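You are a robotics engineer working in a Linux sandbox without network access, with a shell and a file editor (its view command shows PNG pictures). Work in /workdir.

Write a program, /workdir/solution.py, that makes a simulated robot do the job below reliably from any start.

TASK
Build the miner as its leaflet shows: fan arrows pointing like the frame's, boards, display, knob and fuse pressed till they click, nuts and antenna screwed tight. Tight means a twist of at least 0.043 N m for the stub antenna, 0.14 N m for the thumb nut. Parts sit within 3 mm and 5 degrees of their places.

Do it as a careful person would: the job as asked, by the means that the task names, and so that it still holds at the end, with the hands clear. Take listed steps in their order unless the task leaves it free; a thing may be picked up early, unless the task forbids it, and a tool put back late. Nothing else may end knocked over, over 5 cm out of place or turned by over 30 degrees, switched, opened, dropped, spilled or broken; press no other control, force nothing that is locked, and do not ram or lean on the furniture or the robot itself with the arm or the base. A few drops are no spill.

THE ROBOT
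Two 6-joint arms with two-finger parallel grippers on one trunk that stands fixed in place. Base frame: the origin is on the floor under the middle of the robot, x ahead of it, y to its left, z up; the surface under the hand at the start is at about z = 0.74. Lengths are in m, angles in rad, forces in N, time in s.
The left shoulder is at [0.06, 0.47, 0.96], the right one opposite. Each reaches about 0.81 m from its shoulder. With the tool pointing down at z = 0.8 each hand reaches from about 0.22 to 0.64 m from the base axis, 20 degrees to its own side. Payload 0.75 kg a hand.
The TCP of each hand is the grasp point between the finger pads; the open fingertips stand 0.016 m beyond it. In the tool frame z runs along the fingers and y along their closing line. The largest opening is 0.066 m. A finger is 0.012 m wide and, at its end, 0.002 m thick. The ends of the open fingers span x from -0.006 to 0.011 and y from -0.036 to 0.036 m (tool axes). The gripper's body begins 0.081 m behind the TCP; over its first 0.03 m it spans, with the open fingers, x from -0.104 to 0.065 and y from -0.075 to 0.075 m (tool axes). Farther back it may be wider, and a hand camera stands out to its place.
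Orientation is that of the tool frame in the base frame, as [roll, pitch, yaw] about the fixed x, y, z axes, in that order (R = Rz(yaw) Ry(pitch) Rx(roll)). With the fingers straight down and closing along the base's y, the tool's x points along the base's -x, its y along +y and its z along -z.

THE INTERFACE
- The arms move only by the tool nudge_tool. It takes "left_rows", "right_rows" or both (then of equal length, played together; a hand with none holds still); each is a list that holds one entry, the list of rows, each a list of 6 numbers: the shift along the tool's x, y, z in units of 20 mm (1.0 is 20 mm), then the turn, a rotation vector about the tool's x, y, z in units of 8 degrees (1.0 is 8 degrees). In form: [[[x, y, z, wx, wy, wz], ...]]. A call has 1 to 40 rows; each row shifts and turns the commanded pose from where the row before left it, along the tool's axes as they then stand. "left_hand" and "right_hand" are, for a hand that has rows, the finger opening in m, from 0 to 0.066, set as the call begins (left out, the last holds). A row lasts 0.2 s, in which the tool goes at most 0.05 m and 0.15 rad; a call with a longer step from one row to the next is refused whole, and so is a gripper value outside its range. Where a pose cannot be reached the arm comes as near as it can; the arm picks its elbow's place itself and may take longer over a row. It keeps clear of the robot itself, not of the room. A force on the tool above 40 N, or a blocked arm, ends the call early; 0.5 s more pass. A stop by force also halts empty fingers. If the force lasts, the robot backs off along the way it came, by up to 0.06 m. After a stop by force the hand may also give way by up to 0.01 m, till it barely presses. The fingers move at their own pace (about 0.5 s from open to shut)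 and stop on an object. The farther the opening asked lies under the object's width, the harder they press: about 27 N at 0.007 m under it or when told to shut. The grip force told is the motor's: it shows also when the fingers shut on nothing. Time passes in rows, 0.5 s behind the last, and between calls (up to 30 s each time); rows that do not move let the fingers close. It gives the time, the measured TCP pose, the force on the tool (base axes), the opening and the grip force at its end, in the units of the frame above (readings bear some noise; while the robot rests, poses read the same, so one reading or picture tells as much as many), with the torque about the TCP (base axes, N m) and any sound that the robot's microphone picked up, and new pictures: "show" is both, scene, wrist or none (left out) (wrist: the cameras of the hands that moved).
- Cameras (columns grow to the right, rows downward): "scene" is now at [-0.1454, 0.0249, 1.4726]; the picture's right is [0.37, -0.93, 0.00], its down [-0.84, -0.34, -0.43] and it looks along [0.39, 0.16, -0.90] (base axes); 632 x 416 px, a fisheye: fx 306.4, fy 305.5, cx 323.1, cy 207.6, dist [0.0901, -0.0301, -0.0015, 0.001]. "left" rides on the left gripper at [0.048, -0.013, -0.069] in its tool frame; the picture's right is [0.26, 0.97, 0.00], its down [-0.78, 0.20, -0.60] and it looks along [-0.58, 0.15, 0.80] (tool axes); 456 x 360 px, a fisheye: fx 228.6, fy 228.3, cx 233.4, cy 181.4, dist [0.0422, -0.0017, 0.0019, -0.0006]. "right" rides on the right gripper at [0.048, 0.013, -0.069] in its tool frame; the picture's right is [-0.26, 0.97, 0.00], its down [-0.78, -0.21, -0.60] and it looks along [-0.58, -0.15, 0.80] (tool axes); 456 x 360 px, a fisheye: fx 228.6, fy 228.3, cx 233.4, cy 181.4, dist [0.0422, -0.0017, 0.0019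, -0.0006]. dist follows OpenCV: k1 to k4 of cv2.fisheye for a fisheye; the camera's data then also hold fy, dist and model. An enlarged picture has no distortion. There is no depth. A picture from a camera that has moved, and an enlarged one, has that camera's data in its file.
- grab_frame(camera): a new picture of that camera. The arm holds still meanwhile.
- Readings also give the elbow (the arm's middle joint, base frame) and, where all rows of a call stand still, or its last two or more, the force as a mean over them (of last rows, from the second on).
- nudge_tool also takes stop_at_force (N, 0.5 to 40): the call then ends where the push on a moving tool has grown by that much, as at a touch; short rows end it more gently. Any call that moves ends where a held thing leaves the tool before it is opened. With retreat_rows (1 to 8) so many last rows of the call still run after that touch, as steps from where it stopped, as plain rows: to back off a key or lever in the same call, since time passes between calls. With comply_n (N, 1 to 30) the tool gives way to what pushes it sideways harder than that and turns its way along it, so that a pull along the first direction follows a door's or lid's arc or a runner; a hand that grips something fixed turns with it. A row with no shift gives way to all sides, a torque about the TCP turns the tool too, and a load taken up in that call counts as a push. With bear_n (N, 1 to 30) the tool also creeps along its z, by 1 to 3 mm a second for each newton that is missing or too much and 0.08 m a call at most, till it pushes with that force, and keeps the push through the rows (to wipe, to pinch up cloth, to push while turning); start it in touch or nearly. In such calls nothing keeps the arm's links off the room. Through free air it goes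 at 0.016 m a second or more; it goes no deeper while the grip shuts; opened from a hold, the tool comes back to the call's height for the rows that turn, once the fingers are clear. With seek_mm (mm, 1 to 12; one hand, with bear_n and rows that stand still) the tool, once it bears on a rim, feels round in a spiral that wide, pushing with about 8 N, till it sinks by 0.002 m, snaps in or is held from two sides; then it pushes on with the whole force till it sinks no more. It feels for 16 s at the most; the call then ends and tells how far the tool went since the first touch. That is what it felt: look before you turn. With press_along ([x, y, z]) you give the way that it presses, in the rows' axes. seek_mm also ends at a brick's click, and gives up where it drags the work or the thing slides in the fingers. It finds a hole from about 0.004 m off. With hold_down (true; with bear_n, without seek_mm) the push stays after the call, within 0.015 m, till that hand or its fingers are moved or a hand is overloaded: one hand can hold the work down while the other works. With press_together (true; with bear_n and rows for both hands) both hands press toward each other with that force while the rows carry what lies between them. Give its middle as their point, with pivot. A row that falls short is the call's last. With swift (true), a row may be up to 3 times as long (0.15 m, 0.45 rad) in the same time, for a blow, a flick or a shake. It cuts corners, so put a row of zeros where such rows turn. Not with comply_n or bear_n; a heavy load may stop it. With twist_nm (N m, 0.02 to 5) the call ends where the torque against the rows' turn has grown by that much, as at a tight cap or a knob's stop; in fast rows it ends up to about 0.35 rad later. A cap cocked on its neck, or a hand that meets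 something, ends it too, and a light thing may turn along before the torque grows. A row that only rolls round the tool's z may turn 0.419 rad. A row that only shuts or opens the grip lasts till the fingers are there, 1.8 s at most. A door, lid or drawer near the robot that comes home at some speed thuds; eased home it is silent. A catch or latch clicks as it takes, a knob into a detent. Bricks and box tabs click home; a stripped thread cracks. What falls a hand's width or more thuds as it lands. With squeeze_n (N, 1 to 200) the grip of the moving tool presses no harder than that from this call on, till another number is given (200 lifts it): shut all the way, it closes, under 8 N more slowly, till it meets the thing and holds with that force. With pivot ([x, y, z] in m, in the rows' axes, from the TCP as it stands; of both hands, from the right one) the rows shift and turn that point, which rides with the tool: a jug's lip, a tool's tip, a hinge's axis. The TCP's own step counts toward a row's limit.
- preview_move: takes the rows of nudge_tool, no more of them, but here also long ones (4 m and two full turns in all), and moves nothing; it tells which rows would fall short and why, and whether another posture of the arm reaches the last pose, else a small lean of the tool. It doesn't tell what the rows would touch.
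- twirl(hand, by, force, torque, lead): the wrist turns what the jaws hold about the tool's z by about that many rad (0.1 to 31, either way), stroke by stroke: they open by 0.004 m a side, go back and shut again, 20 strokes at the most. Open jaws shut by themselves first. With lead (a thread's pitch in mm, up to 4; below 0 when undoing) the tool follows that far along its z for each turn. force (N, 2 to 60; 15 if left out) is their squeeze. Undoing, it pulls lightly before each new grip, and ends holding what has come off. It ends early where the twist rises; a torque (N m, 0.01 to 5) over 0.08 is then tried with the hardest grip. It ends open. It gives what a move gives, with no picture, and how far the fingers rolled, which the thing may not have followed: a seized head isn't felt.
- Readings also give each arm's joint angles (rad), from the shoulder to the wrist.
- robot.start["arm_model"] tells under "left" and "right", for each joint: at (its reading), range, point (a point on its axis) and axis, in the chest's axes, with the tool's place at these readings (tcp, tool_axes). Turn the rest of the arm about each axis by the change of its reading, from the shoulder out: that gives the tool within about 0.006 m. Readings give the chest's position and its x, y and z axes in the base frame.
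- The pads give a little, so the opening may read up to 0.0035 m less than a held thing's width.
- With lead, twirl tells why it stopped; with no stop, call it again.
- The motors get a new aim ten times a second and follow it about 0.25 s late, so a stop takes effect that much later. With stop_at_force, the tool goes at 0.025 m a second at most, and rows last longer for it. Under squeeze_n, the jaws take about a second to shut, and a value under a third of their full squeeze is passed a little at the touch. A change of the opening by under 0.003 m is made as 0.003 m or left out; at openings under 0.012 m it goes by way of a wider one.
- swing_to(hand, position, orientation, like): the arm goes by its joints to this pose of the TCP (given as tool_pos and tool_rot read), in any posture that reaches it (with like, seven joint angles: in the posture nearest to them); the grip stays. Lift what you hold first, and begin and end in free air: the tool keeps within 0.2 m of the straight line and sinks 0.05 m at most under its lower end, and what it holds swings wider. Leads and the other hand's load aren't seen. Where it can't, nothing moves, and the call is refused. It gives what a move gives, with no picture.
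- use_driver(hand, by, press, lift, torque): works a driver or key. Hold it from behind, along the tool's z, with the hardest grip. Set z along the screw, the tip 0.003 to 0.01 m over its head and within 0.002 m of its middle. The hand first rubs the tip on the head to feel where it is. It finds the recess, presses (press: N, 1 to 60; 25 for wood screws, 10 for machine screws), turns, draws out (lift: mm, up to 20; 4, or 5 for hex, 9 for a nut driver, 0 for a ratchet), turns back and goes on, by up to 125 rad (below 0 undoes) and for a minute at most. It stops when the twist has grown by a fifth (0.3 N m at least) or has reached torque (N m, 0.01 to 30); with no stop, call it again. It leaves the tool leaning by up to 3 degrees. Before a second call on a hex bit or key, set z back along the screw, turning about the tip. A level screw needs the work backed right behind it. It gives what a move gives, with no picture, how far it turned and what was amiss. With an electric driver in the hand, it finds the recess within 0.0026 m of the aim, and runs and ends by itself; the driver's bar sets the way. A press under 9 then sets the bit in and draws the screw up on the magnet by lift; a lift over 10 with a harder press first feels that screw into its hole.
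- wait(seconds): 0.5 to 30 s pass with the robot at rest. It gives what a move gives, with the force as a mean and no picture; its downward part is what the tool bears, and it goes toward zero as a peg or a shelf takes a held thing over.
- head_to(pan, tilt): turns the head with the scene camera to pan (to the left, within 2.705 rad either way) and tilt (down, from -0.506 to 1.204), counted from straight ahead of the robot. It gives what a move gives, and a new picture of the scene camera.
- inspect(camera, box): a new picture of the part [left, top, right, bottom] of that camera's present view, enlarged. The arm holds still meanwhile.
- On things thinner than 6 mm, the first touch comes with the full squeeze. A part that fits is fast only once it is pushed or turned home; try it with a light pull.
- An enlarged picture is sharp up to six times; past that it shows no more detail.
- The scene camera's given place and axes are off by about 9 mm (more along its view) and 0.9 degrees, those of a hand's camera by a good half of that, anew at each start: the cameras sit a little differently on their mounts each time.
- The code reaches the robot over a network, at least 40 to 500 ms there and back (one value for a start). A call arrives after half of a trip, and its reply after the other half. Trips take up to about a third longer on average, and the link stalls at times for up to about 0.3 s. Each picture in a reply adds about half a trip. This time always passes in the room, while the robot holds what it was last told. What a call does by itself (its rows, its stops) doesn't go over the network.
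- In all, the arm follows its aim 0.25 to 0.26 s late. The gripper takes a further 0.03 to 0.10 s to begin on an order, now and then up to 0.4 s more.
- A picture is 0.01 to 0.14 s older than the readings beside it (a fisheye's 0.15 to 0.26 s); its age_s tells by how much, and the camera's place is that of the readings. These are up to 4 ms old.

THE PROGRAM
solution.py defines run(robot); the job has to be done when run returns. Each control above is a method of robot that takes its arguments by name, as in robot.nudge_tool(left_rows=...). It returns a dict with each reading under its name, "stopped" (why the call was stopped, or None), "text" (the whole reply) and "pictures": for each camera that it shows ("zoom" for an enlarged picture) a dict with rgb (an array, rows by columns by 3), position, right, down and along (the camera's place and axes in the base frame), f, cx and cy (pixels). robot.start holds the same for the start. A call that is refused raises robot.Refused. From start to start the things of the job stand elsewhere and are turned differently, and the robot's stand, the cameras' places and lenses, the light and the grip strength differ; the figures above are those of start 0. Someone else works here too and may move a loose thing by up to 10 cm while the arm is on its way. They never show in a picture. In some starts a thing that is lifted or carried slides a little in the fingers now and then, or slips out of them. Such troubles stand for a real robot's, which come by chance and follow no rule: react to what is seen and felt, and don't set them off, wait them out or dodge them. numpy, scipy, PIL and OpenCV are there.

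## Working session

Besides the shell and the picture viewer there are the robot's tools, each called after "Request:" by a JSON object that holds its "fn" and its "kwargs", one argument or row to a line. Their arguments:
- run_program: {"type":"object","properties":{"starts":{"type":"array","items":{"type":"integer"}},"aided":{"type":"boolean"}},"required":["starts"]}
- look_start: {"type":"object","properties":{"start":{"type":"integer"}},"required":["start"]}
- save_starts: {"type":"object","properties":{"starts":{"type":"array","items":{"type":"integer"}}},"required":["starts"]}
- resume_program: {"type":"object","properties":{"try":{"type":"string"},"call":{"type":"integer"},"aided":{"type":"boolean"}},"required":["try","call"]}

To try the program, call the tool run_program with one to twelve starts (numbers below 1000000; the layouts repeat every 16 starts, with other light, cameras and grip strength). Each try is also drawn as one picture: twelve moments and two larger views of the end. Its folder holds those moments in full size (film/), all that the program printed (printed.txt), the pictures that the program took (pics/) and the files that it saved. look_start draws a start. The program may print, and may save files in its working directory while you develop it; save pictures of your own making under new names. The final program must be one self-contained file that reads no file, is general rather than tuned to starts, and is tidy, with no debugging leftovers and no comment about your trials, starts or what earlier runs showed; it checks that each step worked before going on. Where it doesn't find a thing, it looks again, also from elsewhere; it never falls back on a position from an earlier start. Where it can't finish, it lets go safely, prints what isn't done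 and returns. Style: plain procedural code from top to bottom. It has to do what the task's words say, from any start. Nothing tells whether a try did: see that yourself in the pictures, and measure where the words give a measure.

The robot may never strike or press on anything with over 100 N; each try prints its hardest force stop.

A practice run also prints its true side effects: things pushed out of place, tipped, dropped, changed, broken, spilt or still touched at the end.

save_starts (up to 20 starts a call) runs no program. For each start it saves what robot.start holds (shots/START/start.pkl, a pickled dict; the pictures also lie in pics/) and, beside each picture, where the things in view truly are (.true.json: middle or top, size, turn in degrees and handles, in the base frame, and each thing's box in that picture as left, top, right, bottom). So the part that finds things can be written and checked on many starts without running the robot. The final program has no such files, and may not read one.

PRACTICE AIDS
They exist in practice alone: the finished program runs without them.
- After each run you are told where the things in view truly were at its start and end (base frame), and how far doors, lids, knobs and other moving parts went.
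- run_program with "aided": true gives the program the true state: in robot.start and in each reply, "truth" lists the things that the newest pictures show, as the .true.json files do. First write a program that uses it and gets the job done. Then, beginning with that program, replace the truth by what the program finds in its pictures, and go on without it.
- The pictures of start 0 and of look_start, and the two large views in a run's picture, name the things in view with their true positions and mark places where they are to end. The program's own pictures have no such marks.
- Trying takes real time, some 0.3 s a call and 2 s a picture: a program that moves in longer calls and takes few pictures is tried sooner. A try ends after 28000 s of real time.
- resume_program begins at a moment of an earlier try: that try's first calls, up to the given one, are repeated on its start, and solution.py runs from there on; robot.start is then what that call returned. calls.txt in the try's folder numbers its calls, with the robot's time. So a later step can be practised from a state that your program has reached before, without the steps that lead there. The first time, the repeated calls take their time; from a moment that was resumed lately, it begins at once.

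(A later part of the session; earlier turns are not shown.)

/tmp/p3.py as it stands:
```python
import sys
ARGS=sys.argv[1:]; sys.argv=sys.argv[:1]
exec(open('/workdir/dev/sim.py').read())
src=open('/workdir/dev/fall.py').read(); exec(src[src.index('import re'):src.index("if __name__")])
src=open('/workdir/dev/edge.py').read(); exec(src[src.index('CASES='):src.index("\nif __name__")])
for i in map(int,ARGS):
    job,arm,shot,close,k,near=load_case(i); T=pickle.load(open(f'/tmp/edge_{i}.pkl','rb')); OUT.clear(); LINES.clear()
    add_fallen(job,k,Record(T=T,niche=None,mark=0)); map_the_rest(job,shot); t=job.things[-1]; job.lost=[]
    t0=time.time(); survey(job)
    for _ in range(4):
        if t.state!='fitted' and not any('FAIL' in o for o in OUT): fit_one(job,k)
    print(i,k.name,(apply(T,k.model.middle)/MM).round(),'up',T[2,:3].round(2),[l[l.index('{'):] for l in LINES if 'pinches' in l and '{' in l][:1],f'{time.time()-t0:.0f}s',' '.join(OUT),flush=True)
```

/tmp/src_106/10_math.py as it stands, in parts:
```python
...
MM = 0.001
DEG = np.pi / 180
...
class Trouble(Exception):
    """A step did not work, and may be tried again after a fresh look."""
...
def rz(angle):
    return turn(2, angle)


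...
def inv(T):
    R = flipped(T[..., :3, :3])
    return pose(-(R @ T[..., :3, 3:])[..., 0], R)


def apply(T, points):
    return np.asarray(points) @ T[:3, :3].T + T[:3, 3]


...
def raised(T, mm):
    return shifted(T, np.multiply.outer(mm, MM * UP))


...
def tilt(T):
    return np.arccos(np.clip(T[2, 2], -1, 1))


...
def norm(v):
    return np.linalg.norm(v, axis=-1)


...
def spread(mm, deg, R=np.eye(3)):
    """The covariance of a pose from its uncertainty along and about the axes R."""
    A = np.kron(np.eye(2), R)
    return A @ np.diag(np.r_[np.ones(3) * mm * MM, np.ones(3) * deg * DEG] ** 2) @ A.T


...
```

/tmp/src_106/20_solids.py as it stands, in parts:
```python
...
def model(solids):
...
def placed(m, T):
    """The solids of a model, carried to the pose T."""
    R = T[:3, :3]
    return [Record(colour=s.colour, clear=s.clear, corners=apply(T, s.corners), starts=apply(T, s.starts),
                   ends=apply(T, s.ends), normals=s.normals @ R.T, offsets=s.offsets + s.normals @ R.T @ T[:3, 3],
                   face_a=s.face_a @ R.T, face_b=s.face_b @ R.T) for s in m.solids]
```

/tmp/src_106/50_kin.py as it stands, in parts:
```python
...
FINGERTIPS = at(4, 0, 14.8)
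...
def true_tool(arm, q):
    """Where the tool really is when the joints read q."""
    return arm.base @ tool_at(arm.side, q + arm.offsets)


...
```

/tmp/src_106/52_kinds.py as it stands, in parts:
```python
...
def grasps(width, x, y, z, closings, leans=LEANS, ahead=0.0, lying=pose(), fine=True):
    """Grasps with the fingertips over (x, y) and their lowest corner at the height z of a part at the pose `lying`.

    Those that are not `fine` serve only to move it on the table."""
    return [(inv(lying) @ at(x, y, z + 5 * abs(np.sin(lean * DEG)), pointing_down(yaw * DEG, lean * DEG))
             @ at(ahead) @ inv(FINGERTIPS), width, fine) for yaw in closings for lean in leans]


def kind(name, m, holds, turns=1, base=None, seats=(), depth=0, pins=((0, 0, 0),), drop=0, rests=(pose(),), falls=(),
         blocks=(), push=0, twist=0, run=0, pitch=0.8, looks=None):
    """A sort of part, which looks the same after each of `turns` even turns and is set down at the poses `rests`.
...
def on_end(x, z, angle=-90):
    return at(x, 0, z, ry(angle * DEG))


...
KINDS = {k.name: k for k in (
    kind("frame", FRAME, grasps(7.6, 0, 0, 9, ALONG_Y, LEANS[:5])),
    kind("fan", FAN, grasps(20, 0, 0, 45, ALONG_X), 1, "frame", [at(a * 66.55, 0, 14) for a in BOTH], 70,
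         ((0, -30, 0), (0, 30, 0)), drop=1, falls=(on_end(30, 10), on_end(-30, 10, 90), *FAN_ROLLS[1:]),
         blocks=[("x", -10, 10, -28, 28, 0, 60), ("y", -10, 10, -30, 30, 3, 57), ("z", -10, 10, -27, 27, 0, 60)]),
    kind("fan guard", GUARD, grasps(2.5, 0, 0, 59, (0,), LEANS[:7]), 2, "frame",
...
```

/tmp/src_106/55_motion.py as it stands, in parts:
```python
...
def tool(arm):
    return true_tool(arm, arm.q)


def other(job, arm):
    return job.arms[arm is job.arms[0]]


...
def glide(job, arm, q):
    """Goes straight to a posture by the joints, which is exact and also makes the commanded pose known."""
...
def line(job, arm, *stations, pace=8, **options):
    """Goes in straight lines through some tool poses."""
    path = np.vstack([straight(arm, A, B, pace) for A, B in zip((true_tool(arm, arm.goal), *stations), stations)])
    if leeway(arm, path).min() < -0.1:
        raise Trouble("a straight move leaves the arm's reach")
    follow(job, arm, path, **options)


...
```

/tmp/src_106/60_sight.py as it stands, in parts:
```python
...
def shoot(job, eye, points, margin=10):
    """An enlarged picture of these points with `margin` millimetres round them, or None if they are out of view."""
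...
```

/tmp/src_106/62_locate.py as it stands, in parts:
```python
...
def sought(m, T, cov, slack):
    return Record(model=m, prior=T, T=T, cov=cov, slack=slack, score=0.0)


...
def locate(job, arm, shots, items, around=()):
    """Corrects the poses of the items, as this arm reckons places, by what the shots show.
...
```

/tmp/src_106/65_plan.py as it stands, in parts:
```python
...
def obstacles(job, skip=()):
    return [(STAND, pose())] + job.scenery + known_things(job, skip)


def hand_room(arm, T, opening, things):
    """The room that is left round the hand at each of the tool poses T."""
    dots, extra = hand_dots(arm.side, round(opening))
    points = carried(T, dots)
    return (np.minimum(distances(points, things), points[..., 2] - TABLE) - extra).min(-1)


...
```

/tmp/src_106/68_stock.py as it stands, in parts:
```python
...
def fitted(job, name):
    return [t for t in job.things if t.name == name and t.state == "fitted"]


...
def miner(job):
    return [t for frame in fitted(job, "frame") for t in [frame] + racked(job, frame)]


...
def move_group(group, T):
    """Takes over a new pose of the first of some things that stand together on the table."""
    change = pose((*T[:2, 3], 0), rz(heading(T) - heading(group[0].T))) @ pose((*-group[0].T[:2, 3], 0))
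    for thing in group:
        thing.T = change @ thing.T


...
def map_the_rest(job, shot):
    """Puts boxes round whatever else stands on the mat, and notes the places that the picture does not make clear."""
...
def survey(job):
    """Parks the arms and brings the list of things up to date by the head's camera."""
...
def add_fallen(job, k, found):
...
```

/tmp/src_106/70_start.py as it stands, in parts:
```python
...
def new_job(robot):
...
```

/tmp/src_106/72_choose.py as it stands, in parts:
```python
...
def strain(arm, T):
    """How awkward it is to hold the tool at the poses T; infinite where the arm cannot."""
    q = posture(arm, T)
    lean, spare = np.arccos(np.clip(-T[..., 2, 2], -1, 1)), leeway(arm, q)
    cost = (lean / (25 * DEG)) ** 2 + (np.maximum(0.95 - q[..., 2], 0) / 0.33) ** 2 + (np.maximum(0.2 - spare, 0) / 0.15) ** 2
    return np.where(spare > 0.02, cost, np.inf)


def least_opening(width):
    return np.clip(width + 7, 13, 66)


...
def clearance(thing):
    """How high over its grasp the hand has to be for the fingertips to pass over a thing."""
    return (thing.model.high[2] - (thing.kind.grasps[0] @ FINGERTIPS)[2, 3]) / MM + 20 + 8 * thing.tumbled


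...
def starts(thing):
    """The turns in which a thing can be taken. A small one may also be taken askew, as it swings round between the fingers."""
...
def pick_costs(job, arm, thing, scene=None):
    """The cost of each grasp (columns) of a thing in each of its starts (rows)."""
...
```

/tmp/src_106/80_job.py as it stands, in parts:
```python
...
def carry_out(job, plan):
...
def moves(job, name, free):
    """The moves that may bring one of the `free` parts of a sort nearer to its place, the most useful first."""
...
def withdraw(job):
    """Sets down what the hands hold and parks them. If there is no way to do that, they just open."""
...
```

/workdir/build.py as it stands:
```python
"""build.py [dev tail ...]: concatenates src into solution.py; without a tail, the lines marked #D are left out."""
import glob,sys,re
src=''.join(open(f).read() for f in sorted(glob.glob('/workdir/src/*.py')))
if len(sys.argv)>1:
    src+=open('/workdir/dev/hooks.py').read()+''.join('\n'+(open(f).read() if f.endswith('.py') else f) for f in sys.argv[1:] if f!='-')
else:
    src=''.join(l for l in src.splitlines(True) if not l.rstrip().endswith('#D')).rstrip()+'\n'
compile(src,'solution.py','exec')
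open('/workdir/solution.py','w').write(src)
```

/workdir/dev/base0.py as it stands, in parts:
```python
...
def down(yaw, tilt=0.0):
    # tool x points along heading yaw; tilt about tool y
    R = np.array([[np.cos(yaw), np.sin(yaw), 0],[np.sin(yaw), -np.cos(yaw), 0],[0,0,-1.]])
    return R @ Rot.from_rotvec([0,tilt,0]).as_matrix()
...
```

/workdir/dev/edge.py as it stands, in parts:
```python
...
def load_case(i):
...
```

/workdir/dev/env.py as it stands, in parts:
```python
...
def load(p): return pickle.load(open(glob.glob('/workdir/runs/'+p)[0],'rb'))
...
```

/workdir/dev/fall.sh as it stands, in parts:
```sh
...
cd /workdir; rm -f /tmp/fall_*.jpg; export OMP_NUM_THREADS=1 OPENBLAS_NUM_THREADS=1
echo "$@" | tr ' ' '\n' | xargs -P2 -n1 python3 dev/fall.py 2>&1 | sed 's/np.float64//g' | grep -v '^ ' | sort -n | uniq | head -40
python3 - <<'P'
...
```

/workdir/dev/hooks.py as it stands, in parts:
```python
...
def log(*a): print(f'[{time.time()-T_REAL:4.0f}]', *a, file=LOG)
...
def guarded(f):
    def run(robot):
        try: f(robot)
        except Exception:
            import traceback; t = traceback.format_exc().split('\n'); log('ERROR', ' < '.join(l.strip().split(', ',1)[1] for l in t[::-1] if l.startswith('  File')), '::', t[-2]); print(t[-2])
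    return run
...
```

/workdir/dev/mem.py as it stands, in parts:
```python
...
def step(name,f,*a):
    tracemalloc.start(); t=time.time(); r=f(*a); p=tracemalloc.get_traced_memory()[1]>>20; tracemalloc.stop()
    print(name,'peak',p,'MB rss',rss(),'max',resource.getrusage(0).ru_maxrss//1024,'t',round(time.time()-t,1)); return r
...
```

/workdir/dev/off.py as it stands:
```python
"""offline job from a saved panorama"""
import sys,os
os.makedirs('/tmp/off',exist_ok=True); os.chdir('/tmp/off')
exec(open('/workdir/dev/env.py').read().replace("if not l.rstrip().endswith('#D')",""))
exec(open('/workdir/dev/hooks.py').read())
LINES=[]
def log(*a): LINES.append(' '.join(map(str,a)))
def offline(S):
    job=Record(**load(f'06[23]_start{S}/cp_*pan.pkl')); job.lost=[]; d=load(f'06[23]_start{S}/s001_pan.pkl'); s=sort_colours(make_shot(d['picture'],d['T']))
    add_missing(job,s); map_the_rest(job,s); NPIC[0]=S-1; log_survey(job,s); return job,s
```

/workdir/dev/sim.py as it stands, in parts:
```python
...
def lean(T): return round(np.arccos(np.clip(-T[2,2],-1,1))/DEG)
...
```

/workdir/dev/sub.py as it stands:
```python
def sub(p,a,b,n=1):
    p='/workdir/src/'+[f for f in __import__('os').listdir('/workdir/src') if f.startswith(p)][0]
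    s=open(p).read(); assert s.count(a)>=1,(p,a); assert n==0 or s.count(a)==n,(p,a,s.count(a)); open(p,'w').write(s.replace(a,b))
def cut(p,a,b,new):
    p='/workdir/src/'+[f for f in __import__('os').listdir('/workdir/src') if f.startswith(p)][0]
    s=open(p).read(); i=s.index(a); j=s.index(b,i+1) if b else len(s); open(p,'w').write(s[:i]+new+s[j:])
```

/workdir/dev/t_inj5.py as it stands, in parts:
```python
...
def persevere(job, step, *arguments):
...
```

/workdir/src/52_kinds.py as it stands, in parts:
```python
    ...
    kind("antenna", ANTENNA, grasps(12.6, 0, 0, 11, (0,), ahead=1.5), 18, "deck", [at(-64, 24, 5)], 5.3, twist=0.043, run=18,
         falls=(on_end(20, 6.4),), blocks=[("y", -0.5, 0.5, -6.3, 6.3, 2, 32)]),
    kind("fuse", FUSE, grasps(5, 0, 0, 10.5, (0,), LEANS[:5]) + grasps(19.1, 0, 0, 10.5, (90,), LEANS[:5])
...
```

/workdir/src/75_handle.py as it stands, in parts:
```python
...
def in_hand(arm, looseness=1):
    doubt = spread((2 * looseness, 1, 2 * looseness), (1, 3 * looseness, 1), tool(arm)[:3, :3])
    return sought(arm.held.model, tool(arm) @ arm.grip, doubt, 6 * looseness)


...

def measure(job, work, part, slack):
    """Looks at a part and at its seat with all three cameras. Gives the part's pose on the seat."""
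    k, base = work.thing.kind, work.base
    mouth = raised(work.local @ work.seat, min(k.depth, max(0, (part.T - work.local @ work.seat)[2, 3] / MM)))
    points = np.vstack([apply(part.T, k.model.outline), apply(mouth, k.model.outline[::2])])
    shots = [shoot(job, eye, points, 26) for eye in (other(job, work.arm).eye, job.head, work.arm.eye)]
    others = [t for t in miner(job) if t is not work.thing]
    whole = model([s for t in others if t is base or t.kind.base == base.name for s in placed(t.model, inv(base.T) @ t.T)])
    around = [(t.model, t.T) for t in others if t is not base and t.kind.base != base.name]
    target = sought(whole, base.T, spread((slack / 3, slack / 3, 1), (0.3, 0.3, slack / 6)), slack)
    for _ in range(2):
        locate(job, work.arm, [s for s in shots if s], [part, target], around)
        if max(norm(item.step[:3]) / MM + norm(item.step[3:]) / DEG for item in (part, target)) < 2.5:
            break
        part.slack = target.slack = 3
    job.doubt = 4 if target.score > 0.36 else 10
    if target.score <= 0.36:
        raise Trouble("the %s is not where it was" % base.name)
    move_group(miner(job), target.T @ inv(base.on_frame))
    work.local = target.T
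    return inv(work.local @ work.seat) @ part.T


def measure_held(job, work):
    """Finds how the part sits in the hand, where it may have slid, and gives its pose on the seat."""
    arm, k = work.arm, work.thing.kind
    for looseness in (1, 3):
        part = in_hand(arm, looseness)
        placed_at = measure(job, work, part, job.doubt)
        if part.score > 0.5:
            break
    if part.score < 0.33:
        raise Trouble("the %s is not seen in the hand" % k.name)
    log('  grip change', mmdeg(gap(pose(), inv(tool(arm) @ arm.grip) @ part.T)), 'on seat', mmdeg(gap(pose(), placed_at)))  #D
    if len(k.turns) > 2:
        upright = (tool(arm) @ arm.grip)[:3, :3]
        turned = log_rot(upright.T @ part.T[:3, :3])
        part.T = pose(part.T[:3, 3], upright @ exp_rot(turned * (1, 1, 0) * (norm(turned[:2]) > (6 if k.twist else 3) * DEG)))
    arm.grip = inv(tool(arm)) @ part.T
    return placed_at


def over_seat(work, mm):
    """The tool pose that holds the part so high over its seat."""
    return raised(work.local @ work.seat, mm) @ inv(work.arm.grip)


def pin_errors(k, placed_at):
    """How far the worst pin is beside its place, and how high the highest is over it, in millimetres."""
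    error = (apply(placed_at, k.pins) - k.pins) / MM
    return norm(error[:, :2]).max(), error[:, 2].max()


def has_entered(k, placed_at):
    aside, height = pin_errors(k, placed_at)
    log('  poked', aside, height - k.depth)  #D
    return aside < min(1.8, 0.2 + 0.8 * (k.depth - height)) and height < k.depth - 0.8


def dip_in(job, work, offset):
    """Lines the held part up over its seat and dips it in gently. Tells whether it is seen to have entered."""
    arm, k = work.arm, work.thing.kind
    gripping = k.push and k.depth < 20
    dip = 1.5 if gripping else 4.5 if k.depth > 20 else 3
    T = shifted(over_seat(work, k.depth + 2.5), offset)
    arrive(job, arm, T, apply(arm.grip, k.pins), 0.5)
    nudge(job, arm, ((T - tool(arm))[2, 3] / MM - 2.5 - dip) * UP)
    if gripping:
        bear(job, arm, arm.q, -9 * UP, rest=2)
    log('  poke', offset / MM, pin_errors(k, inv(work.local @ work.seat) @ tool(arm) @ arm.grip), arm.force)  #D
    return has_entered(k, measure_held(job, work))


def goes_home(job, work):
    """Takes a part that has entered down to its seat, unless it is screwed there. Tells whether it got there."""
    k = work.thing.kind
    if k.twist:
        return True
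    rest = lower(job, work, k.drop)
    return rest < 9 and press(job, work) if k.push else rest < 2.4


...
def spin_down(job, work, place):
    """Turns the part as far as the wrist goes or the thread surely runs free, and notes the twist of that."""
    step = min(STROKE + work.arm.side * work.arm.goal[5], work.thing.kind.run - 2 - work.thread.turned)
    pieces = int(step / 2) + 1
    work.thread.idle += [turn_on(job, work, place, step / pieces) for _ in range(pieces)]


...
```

View /workdir/dev/m.jpg

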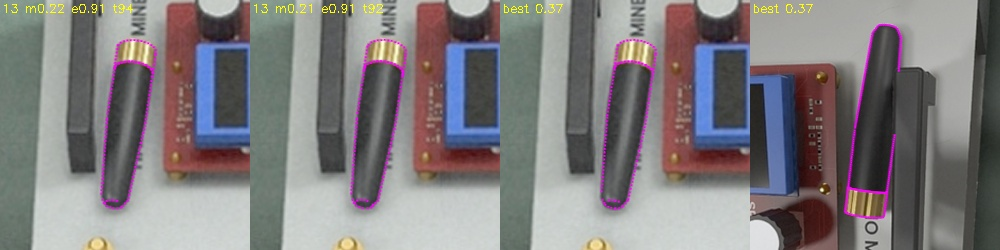

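```bash
cd /workdir && sed -n 1,200p dev/sim.py | cut -c1-220
```

```text
"""offline plan simulation; env SEED varies the arms' errors, DROPS=n tries n falls of each part"""
exec(open('/workdir/dev/off.py').read())
import copy
OUT=[]; SEED=int(os.environ.get('SEED',0)); DROPS=int(os.environ.get('DROPS',0))
def survey(job):
    job.surveyed=True
    for t in job.things:
        if t.tumbled and t.state=='loose': t.kind=with_pinches(job,t.name,t.T,obstacles(job,[t]))
def lose(job,t): t.tumbled=True; job.surveyed=False
def look_around(job,name): pass
def stage(*a): pass
def learn_errors(*a): pass
def draw_rack(job,plan,shift): r=plan.thing.rack; move_group([r]+racked(job,r),shifted(r.T,shift)); OUT.append('draw')
def lean(T): return round(np.arccos(np.clip(-T[2,2],-1,1))/DEG)
def carry_out(job,p):
    if not np.isfinite(p.cost): raise Trouble('inf plan')
    t,k=p.thing,p.thing.kind; job.surveyed=False
    tag=t.name.split()[-1][:4]+p.arm.name[0].upper()
    if p.action is shove: t.T=shifted(t.T,p.shift*6/7); OUT.append(f'SHOVE{tag}'); return
    p.arm.held=None; t.rack=None
    if p.action is fit_part:
        b=fitted(job,k.base)[0]; s=k.seats[p.place]@p.turned; t.T,t.on_frame,t.state,t.place,t.rack=b.T@s,b.on_frame@s,'fitted',p.place,miner(job)[0]
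        if p.cost>6: OUT.append(f'{tag}{p.cost:.0f}')
    elif p.action is hand_over:
        a=other(job,p.arm); a.held,a.grasp,t.state=t,p.next_grasp,'held'; OUT.append(f'HAND{tag}{p.cost:.0f}/r{p.room/MM:.0f}/z{p.meeting[2,3]:.2f}')
    else:
        t.T,t.state=p.spot,'loose'; OUT.append(f'>{tag}{p.cost:.0f}')
def why(job,t):
    k=t.kind; out=[]
    named=[('stand',(STAND,pose()))]+[('scen',x) for x in job.scenery]+[(o.name,(o.model,o.T)) for o in job.things if o is not t]
    for arm in job.arms:
        T=((t.T@k.turns)[:,None]@k.grasps).reshape(-1,4,4); W=np.tile(k.widths,len(k.turns)); c0=strain(arm,T); c=np.maximum(c0,strain(arm,raised(T,clearance(t)))); ok=np.flatnonzero(np.isfinite(c))
        if not len(ok): out.append(f'{arm.name[0]}:reach{np.isfinite(c0).sum()}'); continue
        r=[hand_room(arm,T[i],least_opening(W[i]),[x for _,x in named]) for i in ok]; i=ok[np.argmax(r)]
        n=min([('table',[])]+[(n,[x]) for n,x in named],key=lambda a:hand_room(arm,T[i],least_opening(W[i]),a[1]))[0]
        out.append(f'{arm.name[0]}:{len(ok)} room{max(r)/MM:.1f} {n} lean{lean(T[i])}'+(f' seat{seat_options(job,arm,t).min():.0f}' if k.base else ''))
    return f'@{(t.T[:2,3]/MM).round()} '+', '.join(out)
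def clone(job):
    memo={id(x):x for t in job.things for x in (t.model,t.kind)}; memo.update({id(m):m for m,_ in job.scenery})
    return copy.deepcopy(job,memo)
def fit_one(job,k):
    n=len(free_seats(job,k))
    for _ in range(7):
        if len(free_seats(job,k))<n: return True
        try: carry_out(job,next_plan(job,k.name))
        except Trouble as e: break
    OUT.append('FAIL['+k.name+(' '+why(job,loose(job,k.name)[0])+']' if loose(job,k.name) else ' unseen]'))
    t=([a.held for a in job.arms if a.held] or loose(job,k.name) or [None])[0]
    for a in job.arms: a.held=None
    if t is None: t=new_thing(k.name,pose()); job.things.append(t)
    n=free_seats(job,k)[0]; b=fitted(job,k.base)[0]; t.T,t.on_frame,t.state,t.place,t.rack=b.T@k.seats[n],b.on_frame@k.seats[n],'fitted',n,miner(job)[0]
def drop(job,k,rng):
    t=loose(job,k.name)[0]; table=table_map(obstacles(job,[t]))
    for _ in range(200):
        p=t.T[:2,3]+rng.uniform(0,1)*(miner(job)[0].T[:2,3]-t.T[:2,3])+rng.normal(0,.03,2); rests=k.rests+k.falls; r=len(rests)-1-rng.integers(max(len(k.falls),1))
        T=pose((*p,TABLE),rz(rng.uniform(0,6.3)))@rests[r]
        if footprint_room(table,k.model,T[None])[0]>2*MM: t.T,t.rack,t.tumbled=T,None,True; job.things=[x for x in job.things if x is t or x.kind is not k or x.state=='fitted']; survey(job); return r
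def prepared(L,rng):
    job=Record(**pickle.load(open(f'/tmp/off/job{L}.pkl','rb')))
    for t in job.things:
        t.tumbled=False
        if t.kind: t.kind=KINDS[t.name]; t.model=t.kind.model
    job.last_seen={}
    for a in job.arms: a.failed=Counter(); a.offsets=rng.normal(0,1.5*DEG,6)*(SEED>0); a.grasp=a.tries=0
    frame=loose(job,'frame')[0]; F=[t for t in pickle.load(open('/workdir/dev/truth.pkl','rb'))[L%16] if t['name']=='miner frame'][0]
    A=pose(np.r_[F['centre'][:2],TABLE]-frame.T[:3,3]+np.r_[rng.normal(0,.005,2),0]*(SEED>0))
    for t in job.things: t.T=A@t.T
    job.scenery=[(m,A@T) for m,T in job.scenery]; job.surveyed=True; job.mark=0; job.calibration=np.zeros(45)
    return job,frame
if __name__=='__main__' and len(sys.argv)>1:
  for L in map(int,sys.argv[1:]):
    rng=np.random.default_rng(L+100*SEED); job,frame=prepared(L,rng); OUT.clear(); t0=time.time()
    try: set_up_frame(job)
    except Trouble as e: OUT.append('FAIL frame '+why(job,frame)); frame.T=pose((.3,-.02,TABLE)); job.things=[t for t in job.things if t is frame or not t.kind or t.rack or norm(t.T[:2,3]-(.3,-.02))>.12]
    frame.state='fitted'; f=frame.T
    for k in list(KINDS.values())[1:]:
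        for _ in range(DROPS if k.rests+k.falls and loose(job,k.name) and os.environ.get('ONLY',k.name).count(k.name) else 0):
            j=clone(job); mark=len(OUT); t1=time.time(); r=drop(j,k,rng); fit_one(j,k); print('drop',k.name,r,L,round(time.time()-t1),'s',' '.join(OUT[mark:]),flush=True); del OUT[mark:]
        while free_seats(job,k): fit_one(job,k)
    print(L,round(time.time()-t0),'s',(f[:2,3]/MM).round(),round(heading(f)/DEG),' '.join(OUT),flush=True)
```

```bash
cd /workdir && cat > /tmp/p4.py <<'E'
exec(open('/tmp/p3.py').read().split('for i in map')[0])
i=13
job,arm,shot,close,k,near=load_case(i); T=pickle.load(open(f'/tmp/edge_{i}.pkl','rb'))
add_fallen(job,k,Record(T=T,niche=None,mark=0)); map_the_rest(job,shot); t=job.things[-1]; job.lost=[]
survey(job); print(t.T, (apply(t.T,k.model.middle)/MM), k.model.low/MM, k.model.high/MM)
for a in job.arms:
    c=pick_costs(job,a,t); print(a.name,[(s,g,round(c[s,g],1),lean(t.T@starts(t)[s]@t.kind.grasps[g]), round((t.kind.grasps[g]@FINGERTIPS)[2,3]/MM)) for s,g in zip(*np.nonzero(np.isfinite(c)))])
t0=time.time()
for p in moves(job,k.name,[t]):
    print(round(time.time()-t0), p.cost, p.action and p.action.__name__, p.action and p.thing.name, getattr(p,'grasp',None),flush=True)
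    if np.isfinite(p.cost): break
print(p.spot)
carry_out(job,p); survey(job)
for p in moves(job,k.name,[t]):
    print(round(time.time()-t0), p.cost, p.action and p.action.__name__, p.action and p.thing.name, getattr(p,'grasp',None),flush=True)
    if np.isfinite(p.cost): break
E
OMP_NUM_THREADS=1 timeout 200 python3 /tmp/p4.py 2>&1 | sed 's/np.float64//g; s/np.int64//g'| cut -c1-1500
```

```text
[[-0.07  0.11 -0.99  0.31]
 [ 0.01  0.99  0.11  0.03]
 [ 1.   -0.   -0.07  0.83]
 [ 0.    0.    0.    1.  ]] [280.69  37.01 833.11] [-6.46 -6.46  0.  ] [ 6.46  6.46 56.  ]
left []
right []
1 inf None None None
1 inf None None None
1 inf None None None
```

```bash
cd /workdir && grep -n -A2 "^ANTENNA\|^NUT\|^KNOB\|^DECK " src/30_models.py | cut -c1-170; python3 - <<'E'
exec(open('dev/sub.py').read())
sub('52','''         falls=(on_end(20, 6.4),), blocks=[("y", -0.5, 0.5, -6.3, 6.3, 2, 32)]),''','''         falls=(on_end(20, 6.4),), blocks=[("y", -0.5, 0.5, -6.3, 6.3, 2, 32), ("y", -0.5, 0.5, -4.4, 4.4, 44, 52)]),''')
E
OMP_NUM_THREADS=1 timeout 300 python3 /tmp/p4.py 2>&1 | sed 's/np.float64//g; s/np.int64//g'| cut -c1-1500
```

```text
110:DECK = deck_model()
111:NUT = model([lathe(GOLD, 0, 0, [(0, 5), (4, 5)]), lathe(GOLD, 0, 0, [(4, 9.9), (13, 9.9)], n=24),
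112-             *(spot(DARK, 0, 0, z, 2.75) for z in (0, 13))])
113-CONTROL = model([prism(RED, rounded(32, 20, 2), 0, 1.6), box(STEEL, 14, 26, -4, 8, 1.6, 7),
--
119:KNOB = model([lathe(BLACK, 0, 0, [(0, 7.9), (13.3, 7.9)], n=24), lathe(SILVER, 0, 0, [(13.3, 6.5), (13.6, 6.5)], n=24)])
120:ANTENNA = model([lathe(BRASS, 0, 0, [(0, 6.4), (8, 6.4)], n=16),
121-                 lathe(BLACK, 0, 0, [(8, 6.3), (26, 6.3), (53.7, 4.3), (56, 2.9)], n=16)])
122-FUSE = model([box(YELLOW, -9.55, 9.55, -2.5, 2.5, 6.4, 18.7)] + [box(SILVER, a * 2.15, a * 7.5, -0.4, 0.4, 0, 6.4) for a in BOTH])
[[-0.07  0.11 -0.99  0.31]
 [ 0.01  0.99  0.11  0.03]
 [ 1.   -0.   -0.07  0.83]
 [ 0.    0.    0.    1.  ]] [280.69  37.01 833.11] [-6.46 -6.46  0.  ] [ 6.46  6.46 56.  ]
left []
right []
1 inf None None None
2 inf None None None
2 inf None None None
179 inf None None None
Traceback (most recent call last):
  File "/tmp/p4.py", line 12, in <module>
    print(p.spot)
          ^^^^^^
AttributeError: 'types.SimpleNamespace' object has no attribute 'spot'
```

```bash
cd /workdir; cat > /tmp/p5.py <<'E'
exec(open('/tmp/p3.py').read().split('for i in map')[0])
i=13
job,arm,shot,close,k,near=load_case(i); T=pickle.load(open(f'/tmp/edge_{i}.pkl','rb'))
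add_fallen(job,k,Record(T=T,niche=None,mark=0)); map_the_rest(job,shot); t=job.things[-1]; job.lost=[]
survey(job); n=len(k.grasps); print(LINES[-1], t.kind.extra[n:].round(1).reshape(-1,18))
scene=obstacles(job,[t]); D=fitted(job,'deck')[0].T; print((inv(D)@t.T)[:3,3]/MM, apply(inv(D)@t.T,np.array([0,0,.056]))/MM)
for g in n+np.flatnonzero(np.isfinite(t.kind.extra[n:])):
    G=t.T@t.kind.grasps[g]; print(g,t.kind.widths[g],lean(G),[ (round(float(strain(a,G)),1),round(float(strain(a,raised(G,clearance(t)))),1),round(hand_room(a,G,least_opening(t.kind.widths[g]),scene)/MM,1)) for a in job.arms])
print(clearance(t))
E
OMP_NUM_THREADS=1 timeout 300 python3 /tmp/p5.py 2>&1 | sed 's/np.float64//g; s/np.int64//g'| cut -c1-300; grep -n -A14 "^def hand_room" src/65_plan.py
```

```text
  pinches antenna Counter() [[inf inf inf inf inf inf inf inf inf inf inf inf inf inf inf inf inf inf]
 [inf inf inf inf inf inf inf inf inf inf inf inf inf inf inf inf inf inf]
 [inf inf inf inf inf inf inf inf inf inf inf inf inf inf inf inf inf inf]
 [inf inf inf inf inf inf inf inf inf inf inf inf inf inf inf inf inf inf]]
[ 7.   12.99 10.95] [-48.54  19.12   7.28]
73.0
49:def hand_room(arm, T, opening, things):
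50-    """The room that is left round the hand at each of the tool poses T."""
51-    dots, extra = hand_dots(arm.side, round(opening))
52-    points = carried(T, dots)
53-    return (np.minimum(distances(points, things), points[..., 2] - TABLE) - extra).min(-1)
54-
55-
56-def room_between(arm, q, opening, bodies):
57-    """The room, scaled to compare with other rooms, that an arm in each of the postures q leaves to the other arm's bodies."""
58-    elbow, wrist, _ = linkage(arm.side, q)
59-    dots, extra = hand_dots(arm.side, round(opening))
60-    hand = (distances(carried(true_tool(arm, q), dots[::3]), bodies) - extra[::3]).min(-1)
61-    return np.minimum(3 * (hand - 25 * MM), 10 * (distances(np.linspace(elbow, wrist, 7, axis=-2), bodies).min(-1) - 37 * MM))
62-
63-
```

```bash
cd /workdir && sed -i 's/("y", -0.5, 0.5, -4.4, 4.4, 44, 52)/("y", -0.5, 0.5, -4.5, 4.5, 50, 55)/' src/52_kinds.py && OMP_NUM_THREADS=1 timeout 300 python3 /tmp/p5.py 2>&1 | sed 's/np.float64//g; s/np.int64//g'| cut -c1-300;  grep -n -B1 -A16 "^def hand_model" src/*.py | cut -c1-160; grep -n "^FINGERTIPS" src/*.py
```

```text
  pinches antenna Counter() [[inf inf inf inf inf inf inf inf inf inf inf inf inf inf inf inf inf inf]
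 [inf inf inf inf inf inf inf inf inf inf inf inf inf inf inf inf inf inf]
 [inf inf inf inf inf inf inf inf inf inf inf inf inf inf inf inf inf inf]
 [inf inf inf inf inf inf inf inf inf inf inf inf inf inf inf inf inf inf]]
[ 7.   12.99 10.95] [-48.54  19.12   7.28]
73.0
src/30_models.py-29-@lru_cache(None)
src/30_models.py:30:def hand_model(side, opening):
src/30_models.py-31-    return model(finger_solids(opening) + [
src/30_models.py-32-        box(FINGER, -22, 22, -75, 75, -112, -81), box(FINGER, -32, 32, -32, 32, -225, -112),
src/30_models.py-33-        box(FINGER, -108, -22, -28, 28, -165, -100), box(FINGER, 50, 66, -side * 26, side * 2, -112, -72)])
src/30_models.py-34-
src/30_models.py-35-
src/30_models.py-36-def frame_model():
src/30_models.py-37-    solids = [box(SILVER, -85, 85, -45, 45, 3.2, 6.2), prism(GREEN, rounded(46, 34, 2), 6.2, 7.55)]
src/30_models.py-38-    for y in (-22, 0, 22):
src/30_models.py-39-        solids += socket(CREAM, -14, y, 7.55, 15, (22.1, 3.8), (19.45, 1.1), 0.75)
src/30_models.py-40-        solids.append(box(BLACK, 14, 30, y - 4, y + 4, 7.55, 15))
src/30_models.py-41-    for a in BOTH:
src/30_models.py-42-        solids.append(box(BLACK, a * 53.1, a * 85, -30.5, 30.5, 6.2, 14))
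src/30_models.py-43-        solids += arrow(YELLOW, a * 69, 0, 14, 16.3, 1.65, 8.25, 4.2)
src/30_models.py-44-        for y in (-22, 0, 22):
src/30_models.py-45-            solids.append(box(BLACK, a * 52.1, a * 56, y - 4, y + 4, 6.2, 53.9, 1.1))
src/30_models.py-46-            solids += [box(BLACK, a * 47.6, a * 53.1, y + b * 1.15, y + b * 4.35, 6.2, 53.9, 1.1) for b in BOTH]
src/50_kin.py:15:FINGERTIPS = at(4, 0, 14.8)
```

```bash
cd /workdir && python3 - <<'E'
exec(open('dev/sub.py').read())
sub('52',''', ("y", -0.5, 0.5, -4.5, 4.5, 50, 55)]),''',''']),''')
cut('75','def measure(job, work, part, slack):','def measure_held(','''def measure(job, work, part, slack, level=0.3):
    """Looks at a part and at its seat, which is within `level` degrees of level, with all three cameras.

    Gives the part's pose on the seat."""
    k, base = work.thing.kind, work.base
    mouth = raised(work.local @ work.seat, min(k.depth, max(0, (part.T - work.local @ work.seat)[2, 3] / MM)))
    points = np.vstack([apply(part.T, k.model.outline), apply(mouth, k.model.outline[::2])])
    shots = [shoot(job, eye, points, 26) for eye in (other(job, work.arm).eye, job.head, work.arm.eye)]
    others = [t for t in miner(job) if t is not work.thing]
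    whole = model([s for t in others if t is base or t.kind.base == base.name for s in placed(t.model, inv(base.T) @ t.T)])
    around = [(t.model, t.T) for t in others if t is not base and t.kind.base != base.name]
    target = sought(whole, base.T, spread((slack / 3, slack / 3, max(level, 1)), (level, level, slack / 6)), slack)
    for _ in range(2):
        locate(job, work.arm, [s for s in shots if s], [part, target], around)
        if max(norm(item.step[:3]) / MM + norm(item.step[3:]) / DEG for item in (part, target)) < 2.5:
            break
        part.slack = target.slack = 3
    job.doubt = 4 if target.score > 0.36 else 10
    if target.score <= 0.36:
        raise Trouble("the %s is not where it was" % base.name)
    move_group(miner(job), target.T @ inv(base.on_frame))
    work.local = target.T
    return inv(work.local @ work.seat) @ part.T


''')
sub('75','''def goes_home(job, work):''','''def has_caught(job, work):
    """Gives a part that is to be screwed down a light pull, and looks whether the miner follows it. Ends where it began."""
    arm, k, start, local = work.arm, work.thing.kind, work.arm.goal, work.local
    line(job, arm, raised(true_tool(arm, start), 7), pace=3, calm=True)
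    rise = (tool(arm) - over_seat(work, k.depth))[2, 3] / MM
    try:
        height = pin_errors(k, measure(job, work, in_hand(arm), 10, 3))[1]
    finally:
        glide(job, arm, start)
        work.local = local
    log('  caught?', height - k.depth, rise)  #D
    return height < k.depth + 0.3 * rise


def goes_home(job, work):''')
sub('75','''    return has_entered(k, measure_held(job, work))


def has_caught''','''    return has_entered(k, measure_held(job, work)) or (k.twist > 0 and has_caught(job, work))


def has_caught''')
E
grep -n -A16 "^def dip_in" src/75_handle.py
```

```text
293:def dip_in(job, work, offset):
294-    """Lines the held part up over its seat and dips it in gently. Tells whether it is seen to have entered."""
295-    arm, k = work.arm, work.thing.kind
296-    gripping = k.push and k.depth < 20
297-    dip = 1.5 if gripping else 4.5 if k.depth > 20 else 3
298-    T = shifted(over_seat(work, k.depth + 2.5), offset)
299-    arrive(job, arm, T, apply(arm.grip, k.pins), 0.5)
300-    nudge(job, arm, ((T - tool(arm))[2, 3] / MM - 2.5 - dip) * UP)
301-    if gripping:
302-        bear(job, arm, arm.q, -9 * UP, rest=2)
303-    log('  poke', offset / MM, pin_errors(k, inv(work.local @ work.seat) @ tool(arm) @ arm.grip), arm.force)  #D
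304-    return has_entered(k, measure_held(job, work)) or (k.twist > 0 and has_caught(job, work))
305-
306-
307-def has_caught(job, work):
308-    """Gives a part that is to be screwed down a light pull, and looks whether the miner follows it. Ends where it began."""
309-    arm, k, start, local = work.arm, work.thing.kind, work.arm.goal, work.local
```

```bash
cd /workdir && python3 - <<'E'
exec(open('dev/sub.py').read())
cut('75','def has_caught(','def goes_home(','''def has_caught(job, work):
    """Gives a part that is to be screwed down a light pull. If the miner is seen to follow, the hand goes back down."""
    arm, k, start, local = work.arm, work.thing.kind, work.arm.goal, work.local
    line(job, arm, raised(true_tool(arm, start), 10), pace=3, calm=True)
    height = pin_errors(k, measure(job, work, in_hand(arm), 10, 3))[1]
    log('  caught?', height - k.depth, (tool(arm) @ arm.grip - local @ work.seat)[2, 3] / MM - k.depth, tilt(work.local) / DEG)  #D
    if height < k.depth + 2:
        line(job, arm, true_tool(arm, start), pace=3)
    work.local = local
    return height < k.depth + 2


''')
E
cat > dev/t_nut.py <<'E'

START = int(os.getcwd().split('start')[-1])
NAMES = ['deck', 'thumb nut', 'antenna']
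SEEN = Counter()
_has_entered, _dip_in, _screw = has_entered, dip_in, screw
def has_entered(k, placed_at): return _has_entered(k, placed_at) and not k.twist
def dip_in(job, work, offset):
    key = (work.thing.name, work.place); SEEN[key] += 1
    if work.thing.kind.twist and SEEN[key] == 1 and (work.place + START + (key[0] == 'antenna')) % 2:
        offset = 2.8 * MM * rz(START)[0]; log('INJECT offset', key)
    return _dip_in(job, work, offset)
def screw(job, work):
    if work.thing.name == 'antenna' and START % 2: return _screw(job, work)
    work.arm.held = None; spin_down(job, work, work.local @ work.seat)
def run(robot):
    job = new_job(robot)
    persevere(job, get_ready)
    persevere(job, set_up_frame)
    for name in NAMES: persevere(job, fit_all, KINDS[name])
    withdraw(job)
run = guarded(run)
E
python3 build.py dev/t_nut.py
```

```text
(no output)
```

Request:
{"fn": "run_program", "kwargs": {
  "starts": [18,21,29,24],
  "aided": true
}}

```text
start 18: the program ran to its end; ended at 951 s after 499 calls; force stops 0; side effects: none; picture: runs/108_start18/film.png
truly, at the start (base frame, m): miner frame middle [0.406, -0.043, 0.786], turned -93.0 degrees; case fan middle [0.476, 0.355, 0.77], turned -148.0 degrees; case fan middle [0.592, 0.243, 0.77], turned 85.0 degrees; fan guard middle [0.377, 0.181, 0.78], turned -77.0 degrees; fan guard middle [0.404, 0.187, 0.78], turned -77.0 degrees; copper bus bar middle [0.293, -0.101, 0.744], turned 2.0 degrees; copper bus bar middle [0.305, -0.517, 0.744], turned -58.0 degrees; side panel middle [0.432, 0.193, 0.784], turned -77.0 degrees; side panel middle [0.459, 0.199, 0.784], turned -77.0 degrees; top deck middle [0.536, -0.345, 0.761], turned 19.0 degrees; hash board middle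 [0.223, 0.143, 0.78], turned -77.0 degrees; hash board middle [0.258, 0.151, 0.78], turned -77.0 degrees; hash board middle [0.293, 0.159, 0.78], turned -77.0 degrees; thumb nut middle [0.387, -0.235, 0.746], turned 87.0 degrees; thumb nut middle [0.494, 0.003, 0.746], turned -164.0 degrees; control board middle [0.362, -0.253, 0.757], turned -178.0 degrees
truly, at the end (base frame, m): miner frame middle [0.288, 0.024, 0.786], turned 18.0 degrees; case fan middle [0.476, 0.355, 0.77], turned -148.0 degrees; case fan middle [0.592, 0.243, 0.77], turned 85.0 degrees; fan guard middle [0.377, 0.181, 0.78], turned -77.0 degrees; fan guard middle [0.404, 0.187, 0.78], turned -77.0 degrees; copper bus bar middle [0.293, -0.101, 0.744], turned 2.0 degrees; copper bus bar middle [0.305, -0.517, 0.744], turned -58.0 degrees; side panel middle [0.432, 0.193, 0.784], turned -77.0 degrees; side panel middle [0.459, 0.199, 0.784], turned -77.0 degrees; top deck middle [0.288, 0.025, 0.838], turned 18.0 degrees; hash board middle [0.223, 0.143, 0.78], turned -77.0 degrees; hash board middle [0.258, 0.151, 0.78], turned -77.0 degrees; hash board middle [0.293, 0.159, 0.78], turned -77.0 degrees; thumb nut middle [0.343, 0.082, 0.837], turned 106.0 degrees; thumb nut middle [0.233, -0.034, 0.837], turned -158.0 degrees; control board middle [0.551, -0.326, 0.748], turned 91.0 degrees

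start 21: the program ran to its end; ended at 2927 s after 1823 calls; force stops 0; side effects: none; picture: runs/108_start21/film.png
truly, at the start (base frame, m): miner frame middle [0.491, -0.066, 0.786], turned -83.0 degrees; case fan middle [0.326, 0.345, 0.77], turned 48.0 degrees; case fan middle [0.672, 0.205, 0.77], turned 98.0 degrees; fan guard middle [0.486, 0.195, 0.78], turned -92.0 degrees; fan guard middle [0.514, 0.194, 0.78], turned -92.0 degrees; copper bus bar middle [0.727, -0.369, 0.744], turned -134.0 degrees; copper bus bar middle [0.612, -0.078, 0.744], turned 17.0 degrees; side panel middle [0.542, 0.193, 0.784], turned -92.0 degrees; side panel middle [0.57, 0.192, 0.784], turned -92.0 degrees; top deck middle [0.486, -0.228, 0.763], turned 7.0 degrees; hash board middle [0.312, 0.201, 0.78], turned -120.0 degrees; hash board middle [0.343, 0.183, 0.78], turned -120.0 degrees; hash board middle [0.374, 0.165, 0.78], turned -120.0 degrees; thumb nut middle [0.601, 0.014, 0.746], turned -155.0 degrees; thumb nut middle [0.649, -0.38, 0.746], turned 143.0 degrees; control board middle [0.255, -0.426, 0.758], turned 151.0 degrees
truly, at the end (base frame, m): miner frame middle [0.247, 0.005, 0.786], turned 72.0 degrees; case fan middle [0.326, 0.345, 0.77], turned 48.0 degrees; case fan middle [0.672, 0.205, 0.77], turned 98.0 degrees; fan guard middle [0.486, 0.195, 0.78], turned -92.0 degrees; fan guard middle [0.514, 0.194, 0.78], turned -92.0 degrees; copper bus bar middle [0.612, -0.078, 0.744], turned 17.0 degrees; side panel middle [0.542, 0.193, 0.784], turned -92.0 degrees; side panel middle [0.57, 0.192, 0.784], turned -92.0 degrees; top deck middle [0.247, 0.004, 0.838], turned 72.0 degrees; hash board middle [0.312,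 0.201, 0.78], turned -120.0 degrees; hash board middle [0.343, 0.183, 0.78], turned -120.0 degrees; hash board middle [0.374, 0.165, 0.78], turned -120.0 degrees; thumb nut middle [0.498, -0.118, 0.746], turned -165.0 degrees; thumb nut middle [0.233, 0.083, 0.837], turned -86.0 degrees; control board middle [0.255, -0.426, 0.758], turned 151.0 degrees; display module middle [0.482, -0.468, 0.744], turned 27.0 degrees
<run_path>.Stuck: no hand can take the thumb nut to its place

start 29: the program ran to its end; ended at 836 s after 438 calls; force stops 0; side effects: none; picture: runs/108_start29/film.png
truly, at the start (base frame, m): miner frame middle [0.434, -0.042, 0.786], turned 58.0 degrees; case fan middle [0.401, 0.441, 0.77], turned 115.0 degrees; case fan middle [0.502, 0.396, 0.77], turned -36.0 degrees; fan guard middle [0.454, 0.252, 0.78], turned -111.0 degrees; fan guard middle [0.48, 0.242, 0.78], turned -111.0 degrees; copper bus bar middle [0.352, -0.236, 0.744], turned 157.0 degrees; copper bus bar middle [0.452, -0.298, 0.744], turned 16.0 degrees; side panel middle [0.506, 0.232, 0.784], turned -111.0 degrees; side panel middle [0.532, 0.222, 0.784], turned -111.0 degrees; top deck middle [0.472, -0.53, 0.754], turned -6.0 degrees; hash board middle [0.278, 0.167, 0.78], turned -117.0 degrees; hash board middle [0.31, 0.151, 0.78], turned -117.0 degrees; hash board middle [0.342, 0.135, 0.78], turned -117.0 degrees; thumb nut middle [0.607, 0.029, 0.746], turned 90.0 degrees; thumb nut middle [0.511, -0.395, 0.746], turned -81.0 degrees; control board middle [0.271, -0.283, 0.751], turned 159.0 degrees
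truly, at the end (base frame, m): miner frame middle [0.308, -0.008, 0.786], turned 165.0 degrees; case fan middle [0.401, 0.441, 0.77], turned 115.0 degrees; case fan middle [0.502, 0.396, 0.77], turned -36.0 degrees; fan guard middle [0.454, 0.252, 0.78], turned -111.0 degrees; fan guard middle [0.48, 0.242, 0.78], turned -111.0 degrees; copper bus bar middle [0.352, -0.236, 0.744], turned 157.0 degrees; copper bus bar middle [0.452, -0.298, 0.744], turned 16.0 degrees; side panel middle [0.506, 0.232, 0.784], turned -111.0 degrees; side panel middle [0.532, 0.222, 0.784], turned -111.0 degrees; top deck middle [0.308, -0.007, 0.838], turned 165.0 degrees; hash board middle [0.278, 0.167, 0.78], turned -117.0 degrees; hash board middle [0.31, 0.151, 0.78], turned -117.0 degrees; hash board middle [0.342, 0.135, 0.78], turned -117.0 degrees; thumb nut middle [0.386, 0.01, 0.837], turned 75.0 degrees; thumb nut middle [0.231, -0.026, 0.837], turned -41.0 degrees; control board middle [0.271, -0.283, 0.751], turned 159.0 degrees

start 24: the program ran to its end; ended at 712 s after 343 calls; force stops 0; side effects: none; picture: runs/108_start24/film.png
truly, at the start (base frame, m): miner frame middle [0.415, 0.0, 0.786], turned -90.0 degrees; case fan middle [0.374, 0.339, 0.77], turned -18.0 degrees; case fan middle [0.672, 0.359, 0.77], turned -86.0 degrees; fan guard middle [0.462, 0.257, 0.78], turned -81.0 degrees; fan guard middle [0.489, 0.261, 0.78], turned -81.0 degrees; copper bus bar middle [0.314, -0.068, 0.744], turned 87.0 degrees; copper bus bar middle [0.372, -0.22, 0.744], turned -52.0 degrees; side panel middle [0.517, 0.266, 0.784], turned -81.0 degrees; side panel middle [0.545, 0.27, 0.784], turned -81.0 degrees; top deck middle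 [0.694, -0.261, 0.761], turned 29.0 degrees; hash board middle [0.259, 0.162, 0.78], turned -89.0 degrees; hash board middle [0.295, 0.162, 0.78], turned -89.0 degrees; hash board middle [0.331, 0.163, 0.78], turned -89.0 degrees; thumb nut middle [0.499, 0.094, 0.746], turned 157.0 degrees; control board middle [0.511, -0.023, 0.748], turned -13.0 degrees; speed knob middle [0.47, -0.346, 0.747], turned -30.0 degrees
truly, at the end (base frame, m): miner frame middle [0.285, 0.024, 0.786], turned 4.0 degrees; case fan middle [0.374, 0.339, 0.77], turned -18.0 degrees; case fan middle [0.672, 0.359, 0.77], turned -86.0 degrees; fan guard middle [0.462, 0.257, 0.78], turned -81.0 degrees; fan guard middle [0.489, 0.261, 0.78], turned -81.0 degrees; copper bus bar middle [0.314, -0.068, 0.744], turned 87.0 degrees; copper bus bar middle [0.372, -0.22, 0.744], turned -52.0 degrees; side panel middle [0.517, 0.266, 0.784], turned -81.0 degrees; side panel middle [0.545, 0.27, 0.784], turned -81.0 degrees; top deck middle [0.285, 0.023, 0.838], turned 4.0 degrees; hash board middle [0.259, 0.162, 0.78], turned -89.0 degrees; hash board middle [0.295, 0.162, 0.78], turned -89.0 degrees; hash board middle [0.331, 0.163, 0.78], turned -89.0 degrees; thumb nut middle [0.352, 0.067, 0.837], turned -157.0 degrees; thumb nut middle [0.218, -0.02, 0.837], turned -124.0 degrees; control board middle [0.511, -0.023, 0.748], turned -13.0 degrees
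```

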